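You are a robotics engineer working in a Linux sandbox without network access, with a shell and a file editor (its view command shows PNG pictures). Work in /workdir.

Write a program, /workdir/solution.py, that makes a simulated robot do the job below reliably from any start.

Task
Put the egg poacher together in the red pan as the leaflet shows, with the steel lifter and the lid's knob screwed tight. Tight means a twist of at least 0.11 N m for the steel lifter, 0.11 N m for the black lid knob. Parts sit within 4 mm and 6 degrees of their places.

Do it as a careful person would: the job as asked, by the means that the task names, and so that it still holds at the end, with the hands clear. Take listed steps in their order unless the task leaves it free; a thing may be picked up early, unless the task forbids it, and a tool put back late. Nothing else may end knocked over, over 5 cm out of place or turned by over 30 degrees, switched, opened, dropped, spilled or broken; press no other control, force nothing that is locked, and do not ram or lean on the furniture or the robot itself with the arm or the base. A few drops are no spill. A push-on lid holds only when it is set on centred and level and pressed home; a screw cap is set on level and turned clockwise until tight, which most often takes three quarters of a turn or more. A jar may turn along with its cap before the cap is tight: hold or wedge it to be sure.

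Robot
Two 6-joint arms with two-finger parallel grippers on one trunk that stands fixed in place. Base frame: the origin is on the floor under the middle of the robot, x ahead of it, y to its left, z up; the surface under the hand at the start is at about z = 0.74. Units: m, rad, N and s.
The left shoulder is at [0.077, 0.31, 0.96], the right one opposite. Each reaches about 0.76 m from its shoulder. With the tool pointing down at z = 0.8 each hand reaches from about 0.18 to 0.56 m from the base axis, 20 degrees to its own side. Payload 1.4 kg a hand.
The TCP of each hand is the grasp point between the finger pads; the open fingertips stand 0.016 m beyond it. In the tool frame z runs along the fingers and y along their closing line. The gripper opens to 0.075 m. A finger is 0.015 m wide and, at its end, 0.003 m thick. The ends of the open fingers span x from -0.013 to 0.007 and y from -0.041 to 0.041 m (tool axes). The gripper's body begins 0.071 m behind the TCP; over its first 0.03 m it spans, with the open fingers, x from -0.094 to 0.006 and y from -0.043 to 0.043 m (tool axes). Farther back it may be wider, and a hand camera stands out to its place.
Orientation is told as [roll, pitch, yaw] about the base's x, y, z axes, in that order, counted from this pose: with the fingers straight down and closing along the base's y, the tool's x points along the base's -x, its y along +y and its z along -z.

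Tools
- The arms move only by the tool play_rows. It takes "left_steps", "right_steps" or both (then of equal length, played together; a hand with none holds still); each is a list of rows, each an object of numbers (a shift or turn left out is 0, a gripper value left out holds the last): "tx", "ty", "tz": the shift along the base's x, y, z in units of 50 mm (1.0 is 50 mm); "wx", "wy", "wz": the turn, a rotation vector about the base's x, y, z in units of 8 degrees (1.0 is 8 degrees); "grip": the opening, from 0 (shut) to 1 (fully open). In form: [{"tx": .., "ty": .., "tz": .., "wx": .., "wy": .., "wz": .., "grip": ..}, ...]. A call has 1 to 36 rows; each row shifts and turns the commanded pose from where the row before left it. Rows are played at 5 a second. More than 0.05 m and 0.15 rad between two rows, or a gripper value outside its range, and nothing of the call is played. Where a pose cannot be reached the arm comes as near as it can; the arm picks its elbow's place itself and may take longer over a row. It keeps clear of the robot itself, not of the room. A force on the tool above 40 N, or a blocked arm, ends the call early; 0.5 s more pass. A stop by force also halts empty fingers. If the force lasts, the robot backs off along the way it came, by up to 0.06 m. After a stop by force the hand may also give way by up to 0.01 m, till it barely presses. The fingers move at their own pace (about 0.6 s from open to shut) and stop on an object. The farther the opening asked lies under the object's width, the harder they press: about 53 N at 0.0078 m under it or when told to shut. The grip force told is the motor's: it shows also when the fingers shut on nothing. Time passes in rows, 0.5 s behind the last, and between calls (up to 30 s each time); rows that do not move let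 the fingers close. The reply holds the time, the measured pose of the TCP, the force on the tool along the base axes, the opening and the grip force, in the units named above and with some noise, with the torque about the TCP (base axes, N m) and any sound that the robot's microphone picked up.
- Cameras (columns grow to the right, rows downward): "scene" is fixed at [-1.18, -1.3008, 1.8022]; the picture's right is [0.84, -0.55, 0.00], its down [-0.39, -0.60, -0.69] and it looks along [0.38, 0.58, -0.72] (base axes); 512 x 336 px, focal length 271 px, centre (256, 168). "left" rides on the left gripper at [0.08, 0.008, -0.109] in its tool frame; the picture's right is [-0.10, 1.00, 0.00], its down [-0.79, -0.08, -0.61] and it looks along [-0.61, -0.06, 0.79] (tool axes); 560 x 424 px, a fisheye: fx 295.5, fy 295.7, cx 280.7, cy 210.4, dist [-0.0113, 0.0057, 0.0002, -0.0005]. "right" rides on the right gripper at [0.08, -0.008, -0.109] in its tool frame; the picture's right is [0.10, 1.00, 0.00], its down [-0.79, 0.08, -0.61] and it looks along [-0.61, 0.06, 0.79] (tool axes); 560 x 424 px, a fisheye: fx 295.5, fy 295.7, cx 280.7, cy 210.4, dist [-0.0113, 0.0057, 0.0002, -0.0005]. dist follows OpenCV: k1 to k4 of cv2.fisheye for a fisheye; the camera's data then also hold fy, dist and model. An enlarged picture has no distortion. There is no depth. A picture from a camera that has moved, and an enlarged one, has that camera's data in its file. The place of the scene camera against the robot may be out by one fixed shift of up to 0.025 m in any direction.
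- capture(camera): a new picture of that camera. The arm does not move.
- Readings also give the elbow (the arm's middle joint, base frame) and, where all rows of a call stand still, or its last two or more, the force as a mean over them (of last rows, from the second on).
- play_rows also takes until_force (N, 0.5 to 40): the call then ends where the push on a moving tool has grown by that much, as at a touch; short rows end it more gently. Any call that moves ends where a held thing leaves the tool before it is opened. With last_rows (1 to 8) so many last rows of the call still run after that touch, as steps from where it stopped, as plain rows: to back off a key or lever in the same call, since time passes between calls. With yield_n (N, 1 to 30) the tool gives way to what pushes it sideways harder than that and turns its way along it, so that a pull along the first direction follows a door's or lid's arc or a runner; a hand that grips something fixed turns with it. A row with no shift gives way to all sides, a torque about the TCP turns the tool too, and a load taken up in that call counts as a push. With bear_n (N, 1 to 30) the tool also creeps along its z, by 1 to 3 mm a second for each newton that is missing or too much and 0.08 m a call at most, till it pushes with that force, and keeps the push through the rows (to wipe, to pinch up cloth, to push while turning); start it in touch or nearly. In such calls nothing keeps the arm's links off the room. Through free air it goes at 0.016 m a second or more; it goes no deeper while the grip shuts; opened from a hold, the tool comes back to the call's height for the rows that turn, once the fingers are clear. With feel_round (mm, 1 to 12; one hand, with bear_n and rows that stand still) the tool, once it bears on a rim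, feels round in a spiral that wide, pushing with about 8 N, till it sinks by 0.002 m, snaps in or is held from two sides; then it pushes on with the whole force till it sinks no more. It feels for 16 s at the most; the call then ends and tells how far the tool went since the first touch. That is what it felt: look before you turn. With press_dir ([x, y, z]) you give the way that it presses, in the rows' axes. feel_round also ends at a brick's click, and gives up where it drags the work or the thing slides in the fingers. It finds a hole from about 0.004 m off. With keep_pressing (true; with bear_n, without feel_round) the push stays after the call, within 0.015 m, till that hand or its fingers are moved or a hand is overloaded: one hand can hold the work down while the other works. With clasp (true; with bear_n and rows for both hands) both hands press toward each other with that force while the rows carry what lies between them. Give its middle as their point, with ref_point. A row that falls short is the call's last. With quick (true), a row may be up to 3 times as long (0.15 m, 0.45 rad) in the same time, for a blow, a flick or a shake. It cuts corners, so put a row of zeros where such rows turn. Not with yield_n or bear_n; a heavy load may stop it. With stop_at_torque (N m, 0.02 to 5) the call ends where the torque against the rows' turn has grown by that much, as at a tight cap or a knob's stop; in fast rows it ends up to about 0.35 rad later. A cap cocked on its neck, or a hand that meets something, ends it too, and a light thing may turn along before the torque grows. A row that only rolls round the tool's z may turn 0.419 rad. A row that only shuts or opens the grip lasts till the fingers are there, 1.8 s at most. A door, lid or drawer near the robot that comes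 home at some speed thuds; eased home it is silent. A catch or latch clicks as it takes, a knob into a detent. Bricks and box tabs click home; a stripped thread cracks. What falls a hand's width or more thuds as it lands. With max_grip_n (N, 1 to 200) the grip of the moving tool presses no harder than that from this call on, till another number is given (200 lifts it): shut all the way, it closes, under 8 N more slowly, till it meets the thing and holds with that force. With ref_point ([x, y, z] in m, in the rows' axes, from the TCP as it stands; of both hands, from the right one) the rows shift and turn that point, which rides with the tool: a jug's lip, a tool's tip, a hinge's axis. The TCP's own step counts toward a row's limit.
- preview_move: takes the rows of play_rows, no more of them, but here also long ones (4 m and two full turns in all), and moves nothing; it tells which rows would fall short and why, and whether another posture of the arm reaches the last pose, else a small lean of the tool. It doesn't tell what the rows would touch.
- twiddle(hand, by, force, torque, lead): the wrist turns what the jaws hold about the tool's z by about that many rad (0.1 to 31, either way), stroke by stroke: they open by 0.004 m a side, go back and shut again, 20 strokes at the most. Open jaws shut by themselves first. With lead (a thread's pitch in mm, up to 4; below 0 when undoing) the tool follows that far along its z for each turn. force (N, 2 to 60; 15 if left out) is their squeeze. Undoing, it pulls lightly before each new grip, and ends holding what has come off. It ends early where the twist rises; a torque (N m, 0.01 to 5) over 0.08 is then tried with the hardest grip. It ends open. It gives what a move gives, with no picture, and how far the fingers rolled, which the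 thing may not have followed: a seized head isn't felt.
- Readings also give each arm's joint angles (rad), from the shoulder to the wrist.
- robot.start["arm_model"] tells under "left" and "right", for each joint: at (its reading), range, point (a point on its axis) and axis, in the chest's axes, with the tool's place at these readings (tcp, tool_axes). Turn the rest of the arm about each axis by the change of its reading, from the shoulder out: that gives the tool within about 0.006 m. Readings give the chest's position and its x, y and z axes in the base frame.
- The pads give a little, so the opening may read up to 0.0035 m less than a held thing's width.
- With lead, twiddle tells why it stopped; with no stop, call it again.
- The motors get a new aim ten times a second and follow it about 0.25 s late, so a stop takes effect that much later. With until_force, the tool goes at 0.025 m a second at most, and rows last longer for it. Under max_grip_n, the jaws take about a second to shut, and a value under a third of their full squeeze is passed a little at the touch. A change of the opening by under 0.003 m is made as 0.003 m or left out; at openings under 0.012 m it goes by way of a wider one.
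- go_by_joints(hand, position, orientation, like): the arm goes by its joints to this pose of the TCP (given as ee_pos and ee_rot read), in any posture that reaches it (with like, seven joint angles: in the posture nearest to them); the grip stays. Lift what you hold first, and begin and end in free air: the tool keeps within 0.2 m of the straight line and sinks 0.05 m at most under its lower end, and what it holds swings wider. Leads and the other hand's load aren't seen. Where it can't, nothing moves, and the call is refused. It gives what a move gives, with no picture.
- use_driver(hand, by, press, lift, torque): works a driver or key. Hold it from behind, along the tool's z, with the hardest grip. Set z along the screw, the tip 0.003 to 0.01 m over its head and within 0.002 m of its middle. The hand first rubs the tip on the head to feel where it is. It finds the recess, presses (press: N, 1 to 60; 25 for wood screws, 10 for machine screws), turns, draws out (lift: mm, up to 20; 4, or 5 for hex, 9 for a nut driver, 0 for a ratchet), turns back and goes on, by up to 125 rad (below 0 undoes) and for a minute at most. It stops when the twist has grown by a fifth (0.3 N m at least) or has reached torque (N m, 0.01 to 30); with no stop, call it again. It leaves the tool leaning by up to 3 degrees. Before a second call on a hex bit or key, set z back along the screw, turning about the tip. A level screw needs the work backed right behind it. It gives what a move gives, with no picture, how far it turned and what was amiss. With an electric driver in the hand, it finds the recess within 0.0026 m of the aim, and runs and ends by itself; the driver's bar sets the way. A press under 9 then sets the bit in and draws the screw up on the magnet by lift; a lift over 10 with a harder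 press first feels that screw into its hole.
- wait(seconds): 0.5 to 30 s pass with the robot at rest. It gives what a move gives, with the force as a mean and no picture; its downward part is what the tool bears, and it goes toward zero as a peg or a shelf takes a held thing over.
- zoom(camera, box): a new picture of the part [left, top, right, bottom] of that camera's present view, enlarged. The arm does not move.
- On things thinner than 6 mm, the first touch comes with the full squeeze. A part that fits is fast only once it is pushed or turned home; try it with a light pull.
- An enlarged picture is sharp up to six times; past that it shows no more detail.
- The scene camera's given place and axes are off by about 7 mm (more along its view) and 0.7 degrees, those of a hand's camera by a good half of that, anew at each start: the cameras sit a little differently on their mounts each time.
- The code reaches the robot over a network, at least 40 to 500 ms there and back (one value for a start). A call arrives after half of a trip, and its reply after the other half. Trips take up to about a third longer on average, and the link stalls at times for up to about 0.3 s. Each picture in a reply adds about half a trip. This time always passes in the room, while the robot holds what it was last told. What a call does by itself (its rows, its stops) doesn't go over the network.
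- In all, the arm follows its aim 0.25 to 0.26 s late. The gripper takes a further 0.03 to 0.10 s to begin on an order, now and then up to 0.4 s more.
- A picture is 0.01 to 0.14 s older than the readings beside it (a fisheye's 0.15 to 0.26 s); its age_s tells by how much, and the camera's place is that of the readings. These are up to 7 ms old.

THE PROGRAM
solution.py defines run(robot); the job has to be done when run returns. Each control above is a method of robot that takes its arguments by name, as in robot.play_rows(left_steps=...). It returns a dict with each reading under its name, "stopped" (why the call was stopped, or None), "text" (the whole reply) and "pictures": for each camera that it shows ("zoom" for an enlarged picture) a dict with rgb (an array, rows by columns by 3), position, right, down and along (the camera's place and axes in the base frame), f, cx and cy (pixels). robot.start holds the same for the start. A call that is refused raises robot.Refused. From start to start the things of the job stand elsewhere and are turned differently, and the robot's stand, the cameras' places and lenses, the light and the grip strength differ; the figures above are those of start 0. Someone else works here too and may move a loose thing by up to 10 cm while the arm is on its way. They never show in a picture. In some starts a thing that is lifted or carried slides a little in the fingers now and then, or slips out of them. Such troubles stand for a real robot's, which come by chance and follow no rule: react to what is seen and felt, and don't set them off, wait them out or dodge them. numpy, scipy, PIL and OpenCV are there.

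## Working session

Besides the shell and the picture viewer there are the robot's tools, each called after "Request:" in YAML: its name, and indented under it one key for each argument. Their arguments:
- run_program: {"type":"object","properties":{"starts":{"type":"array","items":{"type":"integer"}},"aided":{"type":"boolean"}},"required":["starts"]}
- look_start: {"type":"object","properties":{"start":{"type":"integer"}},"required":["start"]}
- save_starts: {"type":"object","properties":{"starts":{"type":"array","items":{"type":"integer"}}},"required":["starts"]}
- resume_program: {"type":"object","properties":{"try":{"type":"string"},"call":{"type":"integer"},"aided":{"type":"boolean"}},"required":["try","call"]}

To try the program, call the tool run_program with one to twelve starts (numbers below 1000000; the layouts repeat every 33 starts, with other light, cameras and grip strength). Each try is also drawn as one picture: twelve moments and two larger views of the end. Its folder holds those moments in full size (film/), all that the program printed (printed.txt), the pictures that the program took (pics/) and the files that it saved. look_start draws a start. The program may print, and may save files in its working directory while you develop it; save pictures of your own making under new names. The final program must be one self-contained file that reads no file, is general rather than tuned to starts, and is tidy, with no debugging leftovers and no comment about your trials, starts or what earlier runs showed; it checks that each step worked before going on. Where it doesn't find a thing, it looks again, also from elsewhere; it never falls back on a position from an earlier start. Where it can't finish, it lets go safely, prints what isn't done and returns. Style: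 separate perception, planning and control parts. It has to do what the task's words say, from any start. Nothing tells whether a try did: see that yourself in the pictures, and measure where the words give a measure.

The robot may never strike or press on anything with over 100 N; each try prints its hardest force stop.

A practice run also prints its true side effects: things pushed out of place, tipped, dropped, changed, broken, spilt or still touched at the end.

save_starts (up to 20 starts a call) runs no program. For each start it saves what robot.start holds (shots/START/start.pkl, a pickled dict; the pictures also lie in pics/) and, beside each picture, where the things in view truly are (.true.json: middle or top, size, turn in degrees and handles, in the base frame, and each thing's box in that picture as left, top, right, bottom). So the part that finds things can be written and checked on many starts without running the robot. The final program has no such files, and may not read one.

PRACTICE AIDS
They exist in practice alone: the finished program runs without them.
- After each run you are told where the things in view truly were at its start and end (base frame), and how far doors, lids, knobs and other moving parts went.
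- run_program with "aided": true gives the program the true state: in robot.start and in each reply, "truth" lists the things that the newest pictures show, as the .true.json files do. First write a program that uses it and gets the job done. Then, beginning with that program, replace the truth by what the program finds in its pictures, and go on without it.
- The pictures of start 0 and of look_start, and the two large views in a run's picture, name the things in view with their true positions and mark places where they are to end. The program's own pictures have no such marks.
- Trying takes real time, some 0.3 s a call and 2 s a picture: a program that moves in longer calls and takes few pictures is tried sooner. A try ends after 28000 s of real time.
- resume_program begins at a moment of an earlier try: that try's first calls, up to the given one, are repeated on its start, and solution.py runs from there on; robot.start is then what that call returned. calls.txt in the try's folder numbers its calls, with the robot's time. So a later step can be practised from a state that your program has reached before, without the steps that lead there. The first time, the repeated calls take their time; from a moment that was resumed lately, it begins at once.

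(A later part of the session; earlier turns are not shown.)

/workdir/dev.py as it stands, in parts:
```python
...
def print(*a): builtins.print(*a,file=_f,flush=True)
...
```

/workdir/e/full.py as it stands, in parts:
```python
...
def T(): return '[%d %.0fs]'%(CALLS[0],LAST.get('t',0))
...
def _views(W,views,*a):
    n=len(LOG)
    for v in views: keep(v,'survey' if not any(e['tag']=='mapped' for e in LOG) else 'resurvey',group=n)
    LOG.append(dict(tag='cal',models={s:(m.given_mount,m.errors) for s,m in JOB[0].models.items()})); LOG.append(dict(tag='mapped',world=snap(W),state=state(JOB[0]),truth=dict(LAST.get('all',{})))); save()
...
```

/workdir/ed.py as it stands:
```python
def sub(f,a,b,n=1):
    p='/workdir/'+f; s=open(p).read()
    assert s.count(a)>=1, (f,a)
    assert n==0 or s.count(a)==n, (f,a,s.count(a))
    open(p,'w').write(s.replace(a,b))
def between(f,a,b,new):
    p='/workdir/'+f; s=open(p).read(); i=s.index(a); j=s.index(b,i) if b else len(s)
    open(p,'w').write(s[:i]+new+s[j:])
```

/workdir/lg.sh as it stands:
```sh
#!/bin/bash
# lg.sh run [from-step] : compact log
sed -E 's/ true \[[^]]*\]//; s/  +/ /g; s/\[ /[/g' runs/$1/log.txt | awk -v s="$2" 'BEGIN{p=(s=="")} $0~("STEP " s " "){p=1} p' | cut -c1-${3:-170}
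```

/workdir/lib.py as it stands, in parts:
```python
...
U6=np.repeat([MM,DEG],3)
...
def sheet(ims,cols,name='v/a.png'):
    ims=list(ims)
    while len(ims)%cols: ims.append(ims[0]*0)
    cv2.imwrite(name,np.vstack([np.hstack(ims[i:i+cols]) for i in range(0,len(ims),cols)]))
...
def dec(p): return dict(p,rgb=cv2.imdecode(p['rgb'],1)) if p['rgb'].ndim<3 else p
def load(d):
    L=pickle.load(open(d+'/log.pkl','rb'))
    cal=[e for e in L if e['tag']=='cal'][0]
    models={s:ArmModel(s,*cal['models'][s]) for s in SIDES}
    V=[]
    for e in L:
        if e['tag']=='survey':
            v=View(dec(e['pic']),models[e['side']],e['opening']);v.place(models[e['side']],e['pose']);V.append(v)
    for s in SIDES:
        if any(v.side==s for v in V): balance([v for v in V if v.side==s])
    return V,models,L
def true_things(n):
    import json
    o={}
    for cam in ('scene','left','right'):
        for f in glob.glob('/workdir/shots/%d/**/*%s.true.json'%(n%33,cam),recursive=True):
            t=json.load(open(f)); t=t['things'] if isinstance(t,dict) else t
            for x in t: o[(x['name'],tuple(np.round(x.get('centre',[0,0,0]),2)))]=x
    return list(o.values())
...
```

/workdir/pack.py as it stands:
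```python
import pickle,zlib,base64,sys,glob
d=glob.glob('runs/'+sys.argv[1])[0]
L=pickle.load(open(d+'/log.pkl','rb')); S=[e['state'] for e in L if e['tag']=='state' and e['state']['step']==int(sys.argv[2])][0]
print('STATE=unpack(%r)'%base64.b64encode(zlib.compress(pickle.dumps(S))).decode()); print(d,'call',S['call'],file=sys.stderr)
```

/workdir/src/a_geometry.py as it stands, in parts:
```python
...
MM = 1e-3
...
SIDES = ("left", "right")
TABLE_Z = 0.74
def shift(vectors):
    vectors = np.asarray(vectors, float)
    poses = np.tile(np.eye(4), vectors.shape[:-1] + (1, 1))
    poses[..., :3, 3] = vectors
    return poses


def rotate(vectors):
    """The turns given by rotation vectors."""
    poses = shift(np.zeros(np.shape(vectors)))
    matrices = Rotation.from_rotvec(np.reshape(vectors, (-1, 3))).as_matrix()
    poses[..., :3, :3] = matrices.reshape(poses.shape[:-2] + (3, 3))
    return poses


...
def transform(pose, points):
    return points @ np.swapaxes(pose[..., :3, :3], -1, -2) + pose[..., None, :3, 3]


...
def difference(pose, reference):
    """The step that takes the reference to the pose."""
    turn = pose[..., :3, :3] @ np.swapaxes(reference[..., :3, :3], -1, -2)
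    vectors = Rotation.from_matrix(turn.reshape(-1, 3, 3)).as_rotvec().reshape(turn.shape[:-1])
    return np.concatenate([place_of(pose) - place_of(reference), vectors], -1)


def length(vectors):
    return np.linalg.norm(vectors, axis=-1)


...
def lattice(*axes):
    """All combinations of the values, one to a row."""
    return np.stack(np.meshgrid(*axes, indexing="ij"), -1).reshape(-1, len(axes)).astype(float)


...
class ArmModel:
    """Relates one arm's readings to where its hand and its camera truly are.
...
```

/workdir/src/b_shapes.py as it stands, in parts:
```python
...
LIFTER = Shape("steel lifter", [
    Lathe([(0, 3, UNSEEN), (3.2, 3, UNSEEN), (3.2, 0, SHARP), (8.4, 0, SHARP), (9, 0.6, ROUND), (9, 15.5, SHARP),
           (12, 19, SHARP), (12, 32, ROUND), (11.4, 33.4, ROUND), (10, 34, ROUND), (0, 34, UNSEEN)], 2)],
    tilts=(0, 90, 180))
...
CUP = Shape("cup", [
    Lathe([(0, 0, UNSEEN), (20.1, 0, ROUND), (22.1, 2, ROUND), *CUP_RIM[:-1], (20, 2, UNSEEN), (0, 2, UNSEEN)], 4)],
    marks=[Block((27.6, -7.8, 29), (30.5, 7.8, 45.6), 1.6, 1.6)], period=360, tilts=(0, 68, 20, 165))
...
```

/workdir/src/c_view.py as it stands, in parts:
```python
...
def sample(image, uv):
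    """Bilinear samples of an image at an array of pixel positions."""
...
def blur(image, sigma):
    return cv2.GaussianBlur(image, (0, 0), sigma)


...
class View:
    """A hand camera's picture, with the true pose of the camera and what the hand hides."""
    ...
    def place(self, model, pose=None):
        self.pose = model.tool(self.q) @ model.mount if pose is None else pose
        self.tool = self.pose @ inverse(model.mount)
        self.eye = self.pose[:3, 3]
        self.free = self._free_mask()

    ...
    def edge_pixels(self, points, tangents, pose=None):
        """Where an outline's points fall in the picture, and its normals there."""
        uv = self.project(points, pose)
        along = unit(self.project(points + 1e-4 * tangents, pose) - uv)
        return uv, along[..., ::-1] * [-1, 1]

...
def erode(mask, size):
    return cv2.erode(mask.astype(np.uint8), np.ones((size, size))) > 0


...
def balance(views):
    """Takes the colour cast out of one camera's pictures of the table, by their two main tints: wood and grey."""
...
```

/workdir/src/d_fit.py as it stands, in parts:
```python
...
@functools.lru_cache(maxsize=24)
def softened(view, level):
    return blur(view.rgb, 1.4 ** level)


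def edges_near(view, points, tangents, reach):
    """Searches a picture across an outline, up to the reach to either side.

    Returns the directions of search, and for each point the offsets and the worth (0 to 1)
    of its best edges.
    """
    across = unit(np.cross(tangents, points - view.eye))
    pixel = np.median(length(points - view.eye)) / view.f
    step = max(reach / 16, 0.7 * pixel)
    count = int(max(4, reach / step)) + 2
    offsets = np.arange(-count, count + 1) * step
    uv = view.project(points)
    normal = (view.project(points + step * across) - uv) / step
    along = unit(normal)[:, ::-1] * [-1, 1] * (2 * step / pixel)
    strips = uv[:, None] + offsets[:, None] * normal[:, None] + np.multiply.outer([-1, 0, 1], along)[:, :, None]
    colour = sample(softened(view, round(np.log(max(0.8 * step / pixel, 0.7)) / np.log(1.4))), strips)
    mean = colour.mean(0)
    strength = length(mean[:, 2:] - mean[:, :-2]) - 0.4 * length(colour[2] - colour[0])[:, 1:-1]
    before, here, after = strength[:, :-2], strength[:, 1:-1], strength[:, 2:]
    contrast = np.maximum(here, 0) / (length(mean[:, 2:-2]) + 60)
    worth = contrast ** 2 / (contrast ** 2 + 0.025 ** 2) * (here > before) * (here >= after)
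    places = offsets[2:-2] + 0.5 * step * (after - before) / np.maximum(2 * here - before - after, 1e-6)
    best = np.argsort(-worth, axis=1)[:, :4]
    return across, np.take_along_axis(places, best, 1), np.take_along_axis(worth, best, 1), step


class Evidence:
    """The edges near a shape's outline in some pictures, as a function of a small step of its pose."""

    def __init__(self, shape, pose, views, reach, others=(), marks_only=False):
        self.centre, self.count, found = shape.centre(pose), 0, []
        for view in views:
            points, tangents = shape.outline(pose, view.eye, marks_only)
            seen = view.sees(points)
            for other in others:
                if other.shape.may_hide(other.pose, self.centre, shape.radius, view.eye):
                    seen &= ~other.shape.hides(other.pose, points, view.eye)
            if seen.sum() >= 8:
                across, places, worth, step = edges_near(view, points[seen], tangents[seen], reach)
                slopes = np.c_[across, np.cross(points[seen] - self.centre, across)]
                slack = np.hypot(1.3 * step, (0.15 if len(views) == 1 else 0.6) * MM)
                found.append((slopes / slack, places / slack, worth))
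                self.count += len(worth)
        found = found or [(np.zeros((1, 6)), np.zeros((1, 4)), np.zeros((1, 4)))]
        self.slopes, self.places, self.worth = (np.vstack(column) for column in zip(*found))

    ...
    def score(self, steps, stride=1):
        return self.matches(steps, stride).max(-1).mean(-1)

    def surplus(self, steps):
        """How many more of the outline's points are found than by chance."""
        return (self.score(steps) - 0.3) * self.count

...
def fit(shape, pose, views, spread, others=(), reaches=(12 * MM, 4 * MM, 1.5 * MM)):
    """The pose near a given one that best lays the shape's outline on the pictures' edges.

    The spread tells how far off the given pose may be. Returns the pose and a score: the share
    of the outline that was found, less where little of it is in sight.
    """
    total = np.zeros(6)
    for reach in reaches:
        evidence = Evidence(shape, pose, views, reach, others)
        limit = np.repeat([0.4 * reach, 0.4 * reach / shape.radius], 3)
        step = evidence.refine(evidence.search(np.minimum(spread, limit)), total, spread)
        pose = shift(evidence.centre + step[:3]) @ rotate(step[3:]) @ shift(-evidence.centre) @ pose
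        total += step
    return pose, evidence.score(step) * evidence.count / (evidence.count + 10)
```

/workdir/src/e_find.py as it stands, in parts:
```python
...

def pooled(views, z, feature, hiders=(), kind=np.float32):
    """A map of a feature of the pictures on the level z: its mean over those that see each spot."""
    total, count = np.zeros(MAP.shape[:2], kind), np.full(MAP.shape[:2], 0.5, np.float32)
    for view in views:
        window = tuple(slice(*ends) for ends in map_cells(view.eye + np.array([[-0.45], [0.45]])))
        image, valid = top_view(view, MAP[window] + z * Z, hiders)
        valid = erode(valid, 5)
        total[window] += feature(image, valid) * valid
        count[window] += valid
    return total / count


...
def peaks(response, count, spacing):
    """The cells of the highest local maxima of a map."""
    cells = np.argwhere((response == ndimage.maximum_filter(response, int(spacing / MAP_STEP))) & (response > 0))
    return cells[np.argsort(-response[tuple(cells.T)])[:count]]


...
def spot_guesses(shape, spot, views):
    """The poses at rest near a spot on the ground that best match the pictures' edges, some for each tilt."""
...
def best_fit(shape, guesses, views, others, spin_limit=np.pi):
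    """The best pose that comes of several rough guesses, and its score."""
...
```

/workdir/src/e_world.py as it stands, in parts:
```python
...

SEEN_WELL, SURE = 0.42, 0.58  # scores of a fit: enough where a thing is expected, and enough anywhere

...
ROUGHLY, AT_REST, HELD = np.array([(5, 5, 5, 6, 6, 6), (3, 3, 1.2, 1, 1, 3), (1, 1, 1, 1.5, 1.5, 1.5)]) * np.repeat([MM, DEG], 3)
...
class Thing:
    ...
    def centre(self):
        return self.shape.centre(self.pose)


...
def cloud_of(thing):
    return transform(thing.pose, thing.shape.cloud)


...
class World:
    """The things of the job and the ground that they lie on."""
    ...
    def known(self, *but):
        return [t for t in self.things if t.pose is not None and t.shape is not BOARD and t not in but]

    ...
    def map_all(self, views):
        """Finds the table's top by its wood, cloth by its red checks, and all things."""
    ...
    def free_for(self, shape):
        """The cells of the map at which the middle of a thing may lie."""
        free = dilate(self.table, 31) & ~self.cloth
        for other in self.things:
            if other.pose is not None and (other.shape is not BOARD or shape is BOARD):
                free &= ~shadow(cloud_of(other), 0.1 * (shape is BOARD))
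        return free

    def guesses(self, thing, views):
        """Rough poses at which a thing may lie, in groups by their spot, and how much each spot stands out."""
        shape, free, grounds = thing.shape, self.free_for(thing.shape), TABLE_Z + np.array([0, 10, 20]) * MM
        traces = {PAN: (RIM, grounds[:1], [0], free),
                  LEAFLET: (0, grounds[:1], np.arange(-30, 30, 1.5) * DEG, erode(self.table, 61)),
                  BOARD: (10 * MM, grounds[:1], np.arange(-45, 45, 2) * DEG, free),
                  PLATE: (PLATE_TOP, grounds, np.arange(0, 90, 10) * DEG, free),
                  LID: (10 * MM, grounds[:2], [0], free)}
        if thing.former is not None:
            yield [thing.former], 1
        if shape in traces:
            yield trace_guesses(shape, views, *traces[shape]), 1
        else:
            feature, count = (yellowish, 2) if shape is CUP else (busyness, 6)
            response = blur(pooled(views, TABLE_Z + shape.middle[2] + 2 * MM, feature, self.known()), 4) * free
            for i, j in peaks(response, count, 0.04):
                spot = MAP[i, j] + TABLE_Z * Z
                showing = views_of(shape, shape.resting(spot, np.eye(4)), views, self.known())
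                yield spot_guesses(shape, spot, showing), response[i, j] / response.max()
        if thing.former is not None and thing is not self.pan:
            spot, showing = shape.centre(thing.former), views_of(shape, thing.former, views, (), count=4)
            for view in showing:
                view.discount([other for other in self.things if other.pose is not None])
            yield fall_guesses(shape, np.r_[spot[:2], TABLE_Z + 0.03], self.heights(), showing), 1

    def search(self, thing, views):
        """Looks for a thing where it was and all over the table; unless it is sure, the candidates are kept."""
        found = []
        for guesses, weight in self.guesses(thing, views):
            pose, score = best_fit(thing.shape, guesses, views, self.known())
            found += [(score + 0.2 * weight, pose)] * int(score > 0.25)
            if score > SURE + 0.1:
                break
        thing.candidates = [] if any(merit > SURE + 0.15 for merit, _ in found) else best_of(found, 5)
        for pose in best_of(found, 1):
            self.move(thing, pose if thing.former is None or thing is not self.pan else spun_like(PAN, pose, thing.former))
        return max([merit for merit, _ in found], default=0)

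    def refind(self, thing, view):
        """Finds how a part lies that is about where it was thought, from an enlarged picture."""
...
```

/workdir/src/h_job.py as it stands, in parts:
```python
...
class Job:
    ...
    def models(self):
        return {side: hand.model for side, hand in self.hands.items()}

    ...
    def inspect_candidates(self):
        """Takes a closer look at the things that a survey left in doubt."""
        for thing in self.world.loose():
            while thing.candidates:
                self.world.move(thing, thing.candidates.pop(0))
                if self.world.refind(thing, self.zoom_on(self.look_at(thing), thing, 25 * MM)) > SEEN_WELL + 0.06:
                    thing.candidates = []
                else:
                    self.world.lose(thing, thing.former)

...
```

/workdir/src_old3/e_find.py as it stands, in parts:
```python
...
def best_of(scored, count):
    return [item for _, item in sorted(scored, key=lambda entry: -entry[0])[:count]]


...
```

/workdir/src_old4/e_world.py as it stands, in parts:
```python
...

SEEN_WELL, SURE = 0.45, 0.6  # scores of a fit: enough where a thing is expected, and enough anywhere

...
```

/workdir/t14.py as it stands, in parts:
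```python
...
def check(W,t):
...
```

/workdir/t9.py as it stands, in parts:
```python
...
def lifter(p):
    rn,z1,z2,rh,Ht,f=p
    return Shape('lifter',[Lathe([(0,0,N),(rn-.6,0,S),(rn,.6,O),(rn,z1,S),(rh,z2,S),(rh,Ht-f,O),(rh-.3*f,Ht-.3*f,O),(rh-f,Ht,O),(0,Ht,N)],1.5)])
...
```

```bash
cd /workdir; export OMP_NUM_THREADS=1 OPENBLAS_NUM_THREADS=1; cat > /tmp/e2.py <<'EOF'
from ed import *
F='src/d_fit.py'
sub(F,'''def softened(view, level):
    return blur(view.rgb, 1.4 ** level)
''','''def _softened(view, level):
    return blur(view.rgb, 1.4 ** level)


def softened(view, sigma):
    return _softened(view, round(np.log(max(sigma, 0.7)) / np.log(1.4)))
''')
sub(F,'sample(softened(view, round(np.log(max(0.8 * step / pixel, 0.7)) / np.log(1.4))), strips)','sample(softened(view, 0.8 * step / pixel), strips)')
sub(F,'''class Evidence:''','''def alignment(view, points, tangents):
    """How well the picture's contours run along an outline at each point, however faint they are: -1 to 1."""
    uv, normals = view.edge_pixels(points, tangents)
    step = max(0.2 * MM * view.f / np.median(length(points - view.eye)), 1.0)
    along, across = step * lattice(range(-4, 5), range(-2, 3)).T[..., None, None]
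    patches = sample(softened(view, step), uv + across * normals + along * normals[:, ::-1] * [-1, 1])
    slopes = np.gradient(np.log(patches.reshape(9, 5, -1, 3) + 20), axis=(0, 1))
    lengthwise, crosswise = ((slope[1:-1, 1:-1] ** 2).mean((0, 1, 3)) for slope in slopes)
    return (crosswise - lengthwise) / (crosswise + lengthwise + 0.005 ** 2)


class Evidence:''')
sub(F,'''        self.centre, self.count, found = shape.centre(pose), 0, []
''','''        self.centre, self.count, self.sights, found = shape.centre(pose), 0, [], []
''')
sub(F,'''                self.count += len(worth)
''','''                self.count += len(worth)
                self.sights.append((view, points[seen], tangents[seen]))
''')
sub(F,'''    def surplus(self''','''    def verdict(self, step):
        """The share of the outline that is found, by its edges and by its direction; less where little is in sight."""
        aligned = sum(alignment(view, transform(self.motion(step), points), tangents).sum()
                      for view, points, tangents in self.sights)
        return (self.score(step) * self.count + aligned) / 2 / (self.count + 10)

    def motion(self, step):
        return shift(self.centre + step[:3]) @ rotate(step[3:]) @ shift(-self.centre)

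    def surplus(self''')
sub(F,'''Returns the pose and a score: the share
    of the outline that was found, less where little of it is in sight.
''','''Returns the pose and its score.
''')
sub(F,'''        pose = shift(evidence.centre + step[:3]) @ rotate(step[3:]) @ shift(-evidence.centre) @ pose
        total += step
    return pose, evidence.score(step) * evidence.count / (evidence.count + 10)''','''        pose, total = evidence.motion(step) @ pose, total + step
    return pose, evidence.verdict(step)''')
EOF
PYTHONPATH=. python3 /tmp/e2.py; cat > t42.py <<'EOF'
from lib import *
C=pickle.load(open('/tmp/corp0.pkl','rb'))+pickle.load(open('/tmp/corp1.pkl','rb')); R={}
def setup(c):
    m=ArmModel(c['side'],*c['cal']); v=View(dec(c['pic']),m,c['opening']); v.place(m,c['cam']); W=World()
    for t,p in zip(W.things,c['world']): t.pose=p
    W.assembly={W.things[k]:p for k,p in c['asm'].items()}; t=W.things[c['thing']]; t.pose=c['pose']; return W,t,v
if __name__=='__main__':
  for c in C:
    if c['kind']=='synth' or c['run'].startswith('028') and c['thing']<6: continue
    W,t,v=setup(c)
    if c['kind']=='false':
        sh=t.shape; g=[t.pose]+spot_guesses(sh,np.r_[t.centre[:2],cloud_of(t)[:,2].min()-5*MM],[v]); s=best_fit(sh,g,[v],W.known(t))[1]
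    elif (c['run'],c['i']) in (('030_start13',37),('030_start13',39)):
        p=t.pose; s0=W.fit(t,[v],HELD)[1]; s=W.refind(t,v); print(s0,s,(difference(t.pose,p)/U6).round(1))
    else: s=W.fit(t,[v],HELD)[1]
    R.setdefault((c['kind'],t.shape.name),[]).append(s)
  for k,s in sorted(R.items()): print(k,len(s),np.percentile(s,[0,2,10,50,90,98,100]))
EOF
python3 t42.py; cat t14.py
```

```text
0.47873586 0.59036446 [-4.7 -1.2 -0.7  0.6  0.2 -0.3]
0.47594762 0.63119787 [-4.4 -1.5 -3.5 -0.3 -0.1 -0.1]
('false', 'cup') 4 [0.25 0.26 0.28 0.35 0.46 0.49 0.5 ]
('false', 'lid knob') 1 [0.51 0.51 0.51 0.51 0.51 0.51 0.51]
('false', 'steel lifter') 52 [0.2  0.23 0.25 0.32 0.36 0.37 0.39]
('true', 'cup') 161 [0.68 0.73 0.75 0.82 0.86 0.87 0.88]
('true', 'cup plate') 71 [0.54 0.59 0.66 0.79 0.85 0.88 0.89]
('true', 'glass lid') 48 [0.67 0.67 0.69 0.78 0.83 0.85 0.86]
('true', 'lid knob') 60 [0.61 0.71 0.76 0.79 0.81 0.82 0.84]
('true', 'pan') 27 [0.59 0.62 0.7  0.79 0.84 0.84 0.85]
('true', 'steel lifter') 442 [0.46 0.54 0.63 0.71 0.76 0.78 0.8 ]
from lib import *
from t12 import tt
import json
NAMES={'pan':'red poacher pan','cup':'poaching cup','lid knob':'black lid knob'}
def check(W,t):
    out=[]
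    for x in W.things:
        if x.pose is None: out.append(x.shape.name+' MISSING'); continue
        c=x.shape.centre(x.pose)
        cand=[y for n,ys in t.items() for y in ys if n==NAMES.get(x.shape.name,x.shape.name) or x.shape is BOARD and 'board' in n]
        if not cand: continue
        y=min(cand,key=lambda y:length(c-y['centre']))
        d=length((c-y['centre'])[:2])/MM; dt=tilt(x.pose)/DEG-y['tilt']; dy=wrap(yaw_of(x.pose)-y['yaw']*DEG,x.shape.period)/DEG if x.shape in(CUP,PLATE) else wrap(yaw_of(x.pose)-(y['yaw']+90)*DEG,np.pi)/DEG if x.shape is PAN else 0
        if d>(45 if x.shape is LEAFLET else 22) or abs(dt)>6 and x.shape is not LEAFLET or abs(dy)>7: out.append('%s d%.0f dt%.0f dy%.0f'%(x.shape.name,d,dt,dy))
    return out
if __name__=='__main__':
  for d in sys.argv[1:]:
    V,models,L=load(d); t={}; t0=time.time()
    for x in true_things(int(d.split('start')[1])): t.setdefault(x['name'],[]).append(x)
    W=World(); S=[]; f=W.search; W.search=lambda *a:S.append(f(*a))
    W.map_all(V)
    print(d[5:],np.array(S)-0.2,[len(x.candidates) for x in W.things if x.candidates],round(time.time()-t0),check(W,t),flush=True)
```

```bash
cd /workdir; export OMP_NUM_THREADS=1 OPENBLAS_NUM_THREADS=1; cat > t43.py <<'EOF'
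from lib import *
def groups(d):
    L=pickle.load(open(d+'/log.pkl','rb')); G={}
    for i,e in enumerate(L):
        if e['tag'] in('survey','resurvey'): G.setdefault(e['group'],[]).append(e)
    out=[]
    for g,es in G.items():
        n=g+len(es); models={s:ArmModel(s,*L[n]['models'][s]) for s in SIDES}; V=[]
        for e in es:
            v=View(dec(e['pic']),models[e['side']],e['opening']);v.place(models[e['side']],e['pose']);V.append(v)
        for s in SIDES:
            if any(v.side==s for v in V): balance([v for v in V if v.side==s])
        yield V,L[n+1],L
def world_of(S):
    W=World()
    for t,p,f in zip(W.things,S['poses'],S['former']): t.pose=p; t.former=f
    W.assembly={W.things[k]:p for k,p in S['asm'].items()}
    W.table,W.cloth,W.rack=(np.unpackbits(m)[:W.table.size].reshape(W.table.shape)>0 for m in S['maps']); return W
if __name__=='__main__':
  ims=[]
  for k,(V,M,L) in enumerate(groups('runs/032_start16')):
    if k not in (2,3): continue
    W=world_of(M['state'] if k else [e for e in L if e['tag']=='state'][0]['state']); W.lifter.pose=None
    rgb=np.dstack([pooled(V,0.757,lambda im,_:im[...,c]) for c in (2,1,0)])
    r=blur(pooled(V,0.759,busyness,W.known()),4); free=W.free_for(LIFTER)
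    a=np.uint8(np.clip(rgb*1.4,0,255)); b=cv2.applyColorMap(np.uint8(np.clip(r/(r*free).max()*255,0,255)),cv2.COLORMAP_VIRIDIS); b[~free]//=3
    for m,col in ((W.table,(0,255,0)),(W.cloth,(0,0,255))): a[m&~erode(m,3)]=col
    for n,(i,j) in enumerate(peaks(r*free,10,0.04)): cv2.putText(b,str(n),(int(j),int(i)),0,.5,(0,0,255))
    ims+=[a,b]
  sheet(ims,2)
EOF
python3 t43.py
```

```text
(no output)
```

View /workdir/v/a.png

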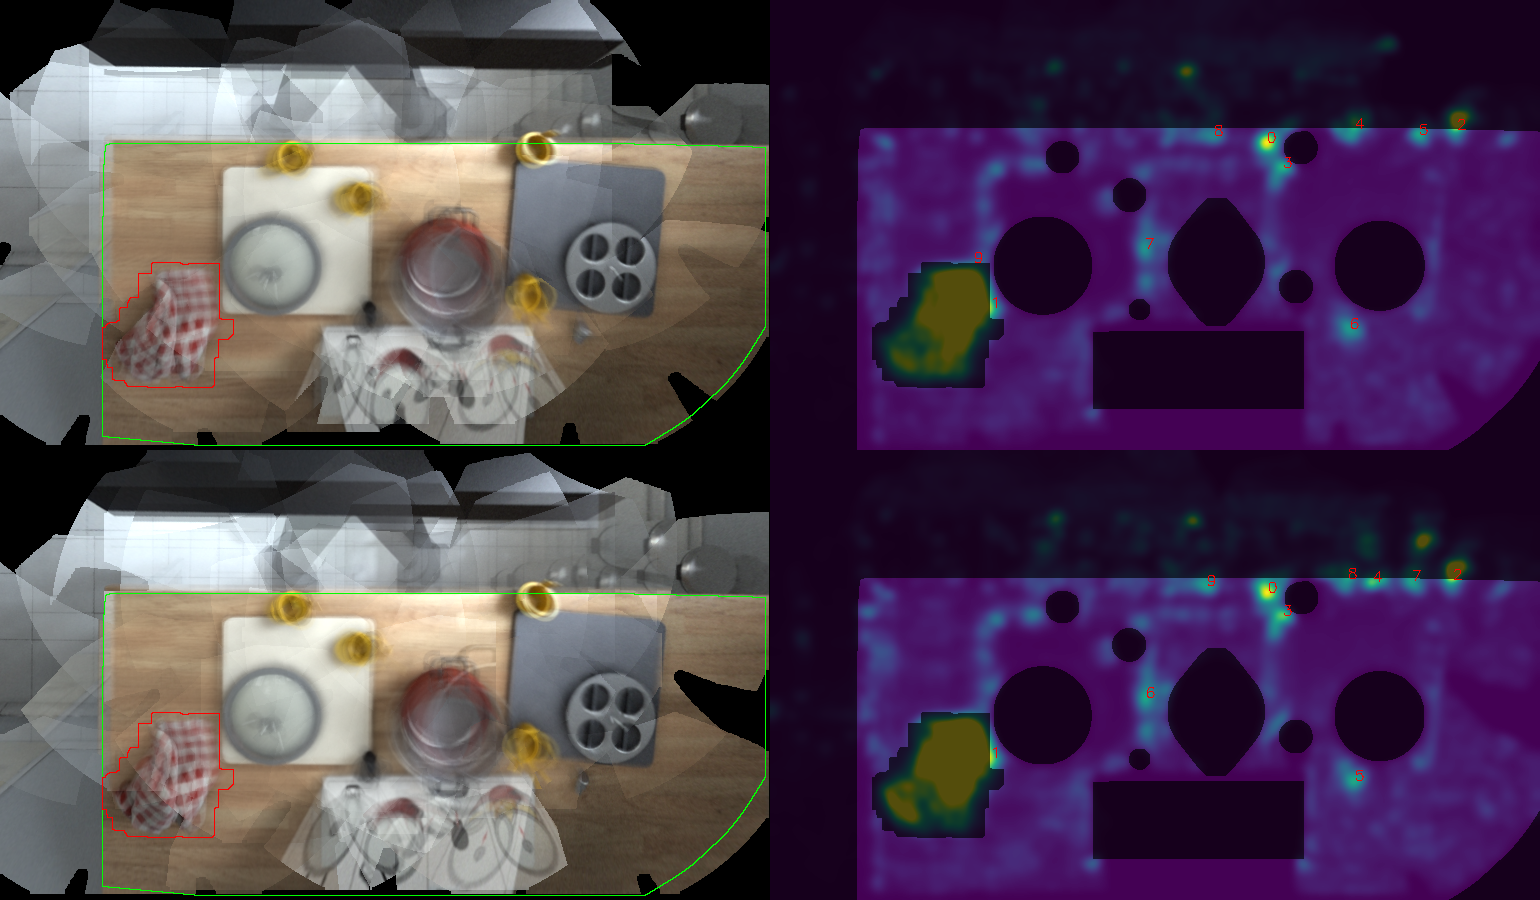

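```bash
cd /workdir; export OMP_NUM_THREADS=1 OPENBLAS_NUM_THREADS=1; cat > /tmp/e3.py <<'EOF'
from ed import *
F='src/e_find.py'; W='src/e_world.py'; J='src/h_job.py'
sub(F,'''def pooled(views, z, feature, hiders=(), kind=np.float32):
    """A map of a feature of the pictures on the level z: its mean over those that see each spot."""''','''def pooled(views, z, feature, hiders=(), area=None, kind=np.float32):
    """A map of a feature of the pictures on the level z, within an area: its mean over those that see each spot."""''')
sub(F,'''        valid = erode(valid, 5)
''','''        valid = erode(valid, 5) & (True if area is None else area[window])
''')
sub(W,'''            feature, count = (yellowish, 2) if shape is CUP else (busyness, 6)
            response = blur(pooled(views, TABLE_Z + shape.middle[2] + 2 * MM, feature, self.known()), 4) * free
''','''            feature, count, area = (yellowish, 2, None) if shape is CUP else (busyness, 9, self.table & ~self.cloth)
            response = blur(pooled(views, TABLE_Z + shape.middle[2] + 2 * MM, feature, self.known(), area), 4) * free
''')
sub(W,'SEEN_WELL, SURE = 0.42, 0.58','SEEN_WELL, SURE = 0.45, 0.6')
sub(W,'best_of(found, 5)','best_of(found, 7)')
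sub(J,'> SEEN_WELL + 0.06:','> SEEN_WELL + 0.03:')
EOF
PYTHONPATH=. python3 /tmp/e3.py; cat > t44.py <<'EOF'
from t43 import *
for k,(V,M,L) in enumerate(groups('runs/032_start16')):
    if k==0 or k%2!=int(sys.argv[1]): continue
    W=world_of(M['state']); W.lifter.pose=W.lifter.former=None; t0=time.time(); o=[]
    for g,w in W.guesses(W.lifter,V):
        p,s=best_fit(LIFTER,g,V,W.known()); o.append('%s%.2f/%.2f'%('*'*int(p is not None and length(LIFTER.centre(p)[:2]-(0.67,0.463))<0.02),s,w))
    print(k,*o,round(time.time()-t0),flush=True)
EOF
python3 t44.py 0 & python3 t44.py 1; wait
```

```text
1 1
2 0.22/1.00 *0.34/0.84 0.25/0.81 0.20/0.80 0.25/0.55 0.22/0.55 0.24/0.53 0.29/0.48 0.26/0.46 19
3 0.22/1.00 *0.34/0.79 0.22/0.78 0.27/0.63 0.24/0.53 0.22/0.52 0.23/0.52 0.20/0.50 0.25/0.45 20
4 0.21/1.00 *0.34/0.98 0.22/0.87 0.25/0.65 0.24/0.57 0.18/0.57 0.26/0.54 0.18/0.52 0.29/0.49 16
5 0.27/1.00 0.28/0.74 0.27/0.71 0.22/0.67 0.28/0.66 0.21/0.65 *0.37/0.65 0.26/0.53 0.30/0.47 18
6 0.20/1.00 0.23/0.98 0.26/0.92 *0.38/0.91 0.24/0.85 0.25/0.61 0.27/0.57 0.25/0.56 0.21/0.55 19
7 0.28/1.00 0.24/1.00 *0.28/0.90 0.26/0.86 0.22/0.77 0.23/0.64 0.22/0.58 0.27/0.53 0.32/0.51 19
8 0.27/1.00 0.24/0.96 0.24/0.80 *0.34/0.79 0.26/0.79 0.22/0.77 0.24/0.67 0.25/0.62 0.25/0.55 16
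9 0.25/1.00 0.20/0.91 *0.39/0.80 0.23/0.79 0.21/0.74 0.23/0.68 0.19/0.59 0.25/0.50 0.25/0.49 16
10 *0.42/1.00 0.25/0.95 0.20/0.92 0.23/0.78 0.23/0.77 0.25/0.72 0.20/0.58 0.23/0.50 0.24/0.50 13
11 0.24/1.00 *0.35/0.85 0.25/0.83 0.18/0.78 0.22/0.75 0.21/0.60 0.24/0.59 0.21/0.58 0.24/0.53 13
```

```bash
cd /workdir; export OMP_NUM_THREADS=1 OPENBLAS_NUM_THREADS=1; ./lg.sh 032_start16 | grep search | head -24 | cut -c1-90; sed -i 's/int(score > 0.25)/int(score > 0.18)/' src/e_world.py; cat > t45.py <<'EOF'
from t43 import *
from t14 import check
for d in sys.argv[1:]:
    V,M,L=next(groups(d)); t={}; t0=time.time()
    for x in true_things(int(d.split('start')[1])): t.setdefault(x['name'],[]).append(x)
    W=World(); S=[]; f=W.search; W.search=lambda *a:S.append(f(*a))
    W.map_all(V)
    print(d[5:],np.array(S)-0.2,{x.shape.name:len(x.candidates) for x in W.things if x.candidates},round(time.time()-t0),check(W,t),flush=True)
EOF
(python3 t45.py runs/032_start{16,15,17,18,19,21} > /tmp/a.txt 2>&1 & python3 t45.py runs/032_start{28,30} runs/030_start{6,8,13,14} > /tmp/b.txt 2>&1; wait); cat /tmp/a.txt /tmp/b.txt
```

```text
 search pan s0.91 [0.525, 0.192, 0.775] y-0 t0 0 cpu 18
 search leaflet s0.68 [0.748, 0.146, 0.868] y-0 t0 1 cpu 20
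 search board s0.92 [0.487, -0.109, 0.744] y-0 t0 0 cpu 23
 search board s0.85 [0.479, 0.475, 0.743] y-5 t0 0 cpu 25
 search cup plate s0.90 [0.532, 0.519, 0.765] y85 t1 0 cpu 30
 search glass lid s0.90 [0.532, -0.156, 0.772] y0 t0 0 cpu 33
 search cup s0.94 [0.39, 0.018, 0.773] y62 t2 0 cpu 36
 search cup s1.04 [0.316, -0.117, 0.767] y106 t18 0 cpu 41
 search cup s0.90 [0.297, 0.361, 0.767] y146 t16 0 cpu 51
 search cup s0.88 [0.574, 0.351, 0.772] y-16 t1 0 cpu 57
 search lid knob s0.93 [0.619, 0.038, 0.768] y-0 t1 0 cpu 62
 search steel lifter s0.51 [0.662, 0.464, 0.757] y1 t27 5 cpu 73
 search pan s0.91 [0.524, 0.191, 0.774] y-0 t0 0 cpu 92
 search leaflet s1.00 [0.739, 0.156, 0.874] y0 t1 0 cpu 94
 search board s0.89 [0.486, -0.108, 0.744] y-0 t0 0 cpu 97
 search board s0.87 [0.479, 0.475, 0.743] y-5 t0 0 cpu 98
 search cup plate s0.89 [0.531, 0.519, 0.765] y85 t1 0 cpu 104
 search glass lid s0.88 [0.53, -0.155, 0.773] y-0 t1 0 cpu 106
 search cup s1.03 [0.315, -0.116, 0.768] y105 t17 0 cpu 111
 search cup s0.90 [0.389, 0.018, 0.773] y61 t0 0 cpu 114
 search cup s0.92 [0.296, 0.361, 0.768] y147 t16 0 cpu 122
 search cup s0.82 [0.573, 0.351, 0.773] y-15 t2 0 cpu 128
 search lid knob s0.96 [0.618, 0.038, 0.767] y-0 t1 0 cpu 133
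 search steel lifter s0.56 [0.612, -0.245, 0.75] y-177 t69 5 cpu 143
032_start16 [0.77 0.45 0.75 0.7  0.77 0.76 0.75 0.82 0.68 0.66 0.71 0.29] {'leaflet': 1, 'steel lifter': 7} 60 []
032_start15 [0.8  0.89 0.85 0.78 0.84 0.73 0.77 0.79 0.82 0.8  0.89 0.44] {'steel lifter': 7} 64 []
032_start17 [0.81 0.65 0.71 0.69 0.83 0.79 0.82 0.8  0.8  0.8  0.81 0.37] {'steel lifter': 7} 58 ['board d577 dt0 dy0', 'steel lifter d16 dt-11 dy0']
032_start18 [0.84 0.91 0.86 0.84 0.85 0.74 0.79 0.8  0.78 0.74 0.86 0.55] {'steel lifter': 7} 56 []
032_start19 [0.83 0.78 0.84 0.82 0.86 0.77 0.8  0.81 0.8  0.8  0.81 0.3 ] {'steel lifter': 7} 44 []
032_start21 [0.81 0.68 0.74 0.74 0.86 0.72 0.77 0.8  0.84 0.76 0.78 0.5 ] {'steel lifter': 7} 55 []
032_start28 [0.84 0.81 0.87 0.76 0.91 0.77 0.81 0.81 0.81 0.82 0.74 0.51] {'steel lifter': 7} 57 []
032_start30 [0.81 0.75 0.84 0.8  0.85 0.78 0.79 0.78 0.8  0.77 0.68 0.41] {'steel lifter': 7} 66 []
030_start6 [0.81 0.88 0.79 0.77 0.83 0.77 0.78 0.81 0.76 0.73 0.78 0.47] {'steel lifter': 7} 52 []
030_start8 [0.83 0.87 0.83 0.81 0.8  0.69 0.75 0.77 0.74 0.71 0.8  0.49] {'steel lifter': 7} 57 []
030_start13 [0.78 0.89 0.8  0.75 0.81 0.78 0.79 0.8  0.79 0.77 0.78 0.4 ] {'steel lifter': 7} 46 ['board d587 dt0 dy0', 'steel lifter d16 dt-19 dy0']
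030_start14 [0.81 0.79 0.81 0.79 0.84 0.48 0.76 0.72 0.81 0.73 0.69 0.29] {'glass lid': 1, 'steel lifter': 7} 66 []
```

```bash
cd /workdir && ls && wc -l src/*.py && cat mk.sh sm.sh lg.sh && cat e/full.py
```

```text
R.pkl
__pycache__
ba.py
ba2.py
cal0.pkl
cal1.pkl
cal2.pkl
corp.py
dev.py
e
ed.py
fit.py
fit2.py
kin.py
kin0.py
lg.sh
lib.py
m.py
mk.sh
mont.py
o1.txt
o2.txt
pack.py
pics
ref.pkl
runs
sh.py
shots
sm.sh
solution.py
src
src_old
src_old2
src_old3
src_old4
src_old5
start0
t1.py
t10.py
t11.py
t12.py
t13.py
t14.py
t15.py
t16.py
t17.py
t18.py
t19.py
t2.py
t20.py
t21.py
t22.py
t23.py
t24.py
t25.py
t26.py
t27.py
t28.py
t29.py
t3.py
t30.py
t31.py
t32.py
t33.py
t34.py
t35.py
t36.py
t37.py
t38.py
t39.py
t4.py
t40.py
t41.py
t42.py
t43.py
t44.py
t45.py
t5.py
t6.py
t7.py
t8.py
t9.py
tab.py
v
   226 src/a_geometry.py
   170 src/b_parts.py
    46 src/b_shapes.py
   309 src/c_view.py
   124 src/d_fit.py
   140 src/e_find.py
   241 src/e_world.py
   338 src/f_plan.py
   147 src/g_control.py
   488 src/h_job.py
  2229 total
#!/bin/bash
# mk.sh script.py [runglob [checkpoint]] : dev solution
{ cat /workdir/src/*.py /workdir/dev.py; [ -n "$2" ] && python3 /workdir/pack.py $2 $3; cat $1; } > /workdir/solution.py; python3 -m py_compile /workdir/solution.py
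#!/bin/bash
# sm.sh run... : only what is out of the ordinary
for r in "$@"; do echo "== $r"; ./lg.sh $r | awk '
/STEP/{step=$0; if ($0 !~ / m0 /) print; next}
/Mishap|STOPPED|EXC|END|DRAG|LOOSE|TEXT|Not done|LET GO|Error|File /{print; next}
/PICK/{n++; next}
/placing/{p=p substr($2,1,1); next}
/ down /{if ($2>2||$2<-2.5) print; next}
/MISFIT/{s=$0; sub(/.*\[/,"",s); sub(/\]/,"",s); split(s,a," "); if (a[1]^2+a[2]^2>6.5 || a[4]^2+a[5]^2+a[6]^2>8) print; next}
/(fit|held|refind) .* s0\.[0-4]/{if ($0 !~ /refit/) print; next}
END{print "places", p}' | cut -c1-140; done
#!/bin/bash
# lg.sh run [from-step] : compact log
sed -E 's/ true \[[^]]*\]//; s/  +/ /g; s/\[ /[/g' runs/$1/log.txt | awk -v s="$2" 'BEGIN{p=(s=="")} $0~("STEP " s " "){p=1} p' | cut -c1-${3:-170}
CALLS=[0]; LAST={}; JOB=[None]
class Proxy:
    def __init__(s,r): s._r=r
    def __getattr__(s,k):
        a=getattr(s._r,k)
        if k not in ('play_rows','capture','zoom','wait'): return a
        def f(**kw):
            CALLS[0]+=1; r=a(**kw)
            if 'time' in r: LAST['t']=r['time']
            if r.get('truth') and k!='play_rows': LAST['truth']=truth(r); LAST.setdefault('all',{}).update({k:v for k,v in truth(r).items() if k!='poaching cup' or len(v)==4})
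            if r.get('stopped') and 'torque grew' not in r['stopped']: print(T(),'STOPPED',r['stopped'][:200])
            x=[l for l in r.get('text','').split('\n') if re.search('sound|heard|thud|click|crack|out of reach',l)]
            if x: print('   TEXT',str(x)[:250])
            return r
        return f
import re
NAMES={'pan':'red poacher pan','cup':'poaching cup','lid knob':'black lid knob'}
def true_of(thing,pose):
    c=thing.shape.centre(pose); xs=LAST.get('truth',{}).get(NAMES.get(thing.shape.name,thing.shape.name),[])
    if not xs: return ''
    x=min(xs,key=lambda x:length(c-x['centre']))
    return 'true %s y%.0f t%.0f err %s'%(x['centre'],x['yaw'],x['tilt'],((c-x['centre'])/MM).round(1))
def brief(t): return 'None' if t.pose is None else '%s y%.0f t%.0f'%(t.centre.round(3).tolist(),yaw_of(t.pose)/DEG,tilt(t.pose)/DEG)
def keep(view,tag,items=(),**k):
    p=dict(view.picture); p['rgb']=cv2.imencode('.jpg',p['rgb'],[1,97,cv2.IMWRITE_JPEG_SAMPLING_FACTOR,cv2.IMWRITE_JPEG_SAMPLING_FACTOR_444])[1]
    LOG.append(dict(tag=tag,pic=p,side=view.side,opening=view.opening,pose=view.pose,items=list(items),**k)); return len(LOG)-1
def snap(W): return [t.pose for t in W.things]
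def wrapm(cls,name,after=None,before=None):
    f=getattr(cls,name)
    def g(s,*a,**k):
        if before: before(s,*a,**k)
        r=f(s,*a,**k)
        if after: after(s,r,*a,**k)
        return r
    setattr(cls,name,g)
def T(): return '[%d %.0fs]'%(CALLS[0],LAST.get('t',0))
def _measure(W,r,thing,view,spread):
    n=keep(view,'fit '+thing.shape.name,[(thing.shape.name,r[0])],world=snap(W),thing=W.things.index(thing),spread=spread,truth=LAST.get('truth'))
    print('    #%d'%n,'held' if spread is HELD else 'fit',thing.shape.name,'s%.2f'%r[1],'LOOSE %.2f'%LAST['s']*int(r[1]!=LAST['s']),'moved',(difference(r[0],thing.pose)/U6).round(1),'y%.1f t%.1f'%(yaw_of(r[0])/DEG,tilt(r[0])/DEG),true_of(thing,r[0]))
wrapm(World,'measure',_measure)
def _fit(W,r,thing,views,spread,pose=None):
    LAST['s']=r[1]
    if len(views)!=1: print('    refit',thing.shape.name,len(views),round(r[1],2))
    elif views[0].lens is not None: print('    watch',thing.shape.name,round(r[1],2))
wrapm(World,'fit',_fit)
def _refind(W,r,thing,close):
    n=keep(close,'refind',[(thing.shape.name,thing.pose)],world=snap(W),thing=W.things.index(thing),truth=LAST.get('truth'))
    print('    #%d refind'%n,thing.shape.name,'s%.2f'%r,brief(thing),true_of(thing,thing.pose))
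wrapm(World,'refind',_refind)
wrapm(World,'doubted',lambda W,r,v,*b:keep(v,'wide',[(t.shape.name,t.pose) for t in W.known() if t.shape is not LEAFLET],world=snap(W)))
wrapm(World,'search',lambda W,r,t,*a:print('  search',t.shape.name,'s%.2f'%r,brief(t),len(t.candidates),'cpu %.0f'%time.process_time()))
def _views(W,views,*a):
    n=len(LOG)
    for v in views: keep(v,'survey' if not any(e['tag']=='mapped' for e in LOG) else 'resurvey',group=n)
    LOG.append(dict(tag='cal',models={s:(m.given_mount,m.errors) for s,m in JOB[0].models.items()})); LOG.append(dict(tag='mapped',world=snap(W),state=state(JOB[0]),truth=dict(LAST.get('all',{})))); save()
wrapm(World,'map_all',before=_views); wrapm(World,'update',before=_views)
def ginfo(shape,grip,g): return 'grip%d pitch %.0f'%(GRIPS[shape].index(grip),np.arctan2(-g[2,0],-g[2,2])/DEG)
wrapm(Planner,'placing',lambda P,r,side,grip,held,*a:print('  placing','goal' if r[0] in P.goals else 'stop','fall'*(r[0].fall>0),place_of(r[0].pose).round(3).tolist(),'tilt %.0f'%(tilt(r[0].pose)/DEG),'q',P.rater.models[side].joints(r[1])))
wrapm(Job,'pick_up',lambda J,r,P:print('  picked',J.load.hand.side,ginfo(P.shape,J.load.grip,inverse(J.load.held)),'w',J.load.hand.opening,'F',J.load.hand.reading('ft_force'),'q',J.load.hand.q),lambda J,P:print(T(),'PICK',P.shape.name,brief(P.thing),'cost %.1f'%P.grasp()[0]))
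wrapm(Job,'look_at',lambda J,r,t:print('  look_at',t.shape.name,r.side,place_of(r.pose).round(3).tolist(),'q',r.q))
wrapm(Hand,'drag',lambda h,r,p:print('  DRAGGED',(difference(h.pose,p)/U6).round(1),'F',h.force))
wrapm(Job,'let_go',before=lambda J:print('  LET GO'))
wrapm(Hand,'approach',lambda h,r,poses,**k:print('    approached',(difference(h.pose,poses[-1])/U6).round(1),'F',h.force.round(1)))
wrapm(Hand,'touch_down',lambda h,r,p:print('    down %.1f'%(r/MM),(difference(h.pose,p)/U6).round(1),'F',h.force.round(1)))
wrapm(Job,'misfit',lambda J,r,h,t,p:print('  MISFIT',t.shape.name,(r/U6).round(1)))
def _follow(h,r,path,*a,**k):
    if 'stop_at_torque' in k: print('    stroke',r,'yaw %.0f -> %.0f'%(yaw_of(h.model.tool(path[0]))/DEG,yaw_of(h.pose)/DEG),'F',h.reading('ft_force'),'Mz',h.reading('moment')[2],'w',h.opening)
wrapm(Hand,'follow',_follow)
def state(J):
    W=J.world; i=W.things.index
    return dict(models={s:(m.given_mount,m.errors) for s,m in J.models.items()},poses=snap(W),former=[t.former for t in W.things],asm={i(t):p for t,p in W.assembly.items()},maps=[np.packbits(m) for m in (W.table,W.cloth,W.rack)],active=J.active and J.active.side,lens={s:{k:v for k,v in h.lens.picture.items() if k!='rgb'} for s,h in J.hands.items()},
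        flags=(J.calibrated,J.squared,J.cups_checked,[i(t) for t in J.tight],J.mishaps),load=J.load and (J.load.hand.side,i(J.load.thing),GRIPS[J.load.thing.shape].index(J.load.grip),J.load.held))
STEP=[0]
class Until(BaseException): pass
_take=Job.take_step
def take_step(J):
    if STEP[0]>=globals().get('UNTIL',99) or not J.mishaps and J.to_do()[0][0] in globals().get('STOP_AT',()): raise Until()
    if J.calibrated: LOG.append(dict(tag='state',state=dict(state(J),step=STEP[0],call=CALLS[0])))
    print(T(),'STEP',STEP[0],J.to_do()[0][0],'m%d'%J.mishaps,'cpu %.0f'%time.process_time(),'mem %d'%(resource.getrusage(0).ru_maxrss/1024)); save(); STEP[0]+=1
    try: _take(J)
    except Mishap: raise
    except Exception: print('EXC',traceback.format_exc()); raise
Job.take_step=take_step
import resource
_Job=Job
def Job(robot):
    if 'STATE' in globals():
        S=STATE; STEP[0]=S['step']; CALLS[0]=S['call']
        for s in SIDES: robot.start.setdefault('pictures',{})[s]=dict(S['lens'][s],rgb=np.zeros((424,560,3),np.uint8))
    J=JOB[0]=_Job(robot); W=J.world
    if 'STATE' in globals():
        for s,h in J.hands.items(): h.model=ArmModel(s,*S['models'][s])
        for t,p,f in zip(W.things,S['poses'],S.get('former',[None]*12)): t.pose=p; t.former=f
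        W.assembly={W.things[k]:p for k,p in S['asm'].items()}; J.active=J.hands.get(S['active'])
        W.table,W.cloth,W.rack=(np.unpackbits(m)[:W.table.size].reshape(W.table.shape)>0 for m in S['maps'])
        J.calibrated,J.squared,J.cups_checked,tight,J.mishaps=S.get('flags') or (True,S['step']>3,False,[11]*(S['step']>2),0); J.tight={W.things[k] for k in tight}
        if S.get('load'): s,k,g,held=S['load']; J.load=Load(J.hands[s],GRIPS[W.things[k].shape][g],W.things[k],held)
        LOG.append(dict(tag='cal',models=S['models'])); LOG.append(dict(tag='mapped',world=snap(W)))
    return J
_run=run
def run(robot):
    try: _run(Proxy(robot))
    except Until: pass
    except Exception: print('EXC',traceback.format_exc())
    print(T(),'END cpu %.0f'%time.process_time(),'mem %d'%(resource.getrusage(0).ru_maxrss/1024)); save()
```

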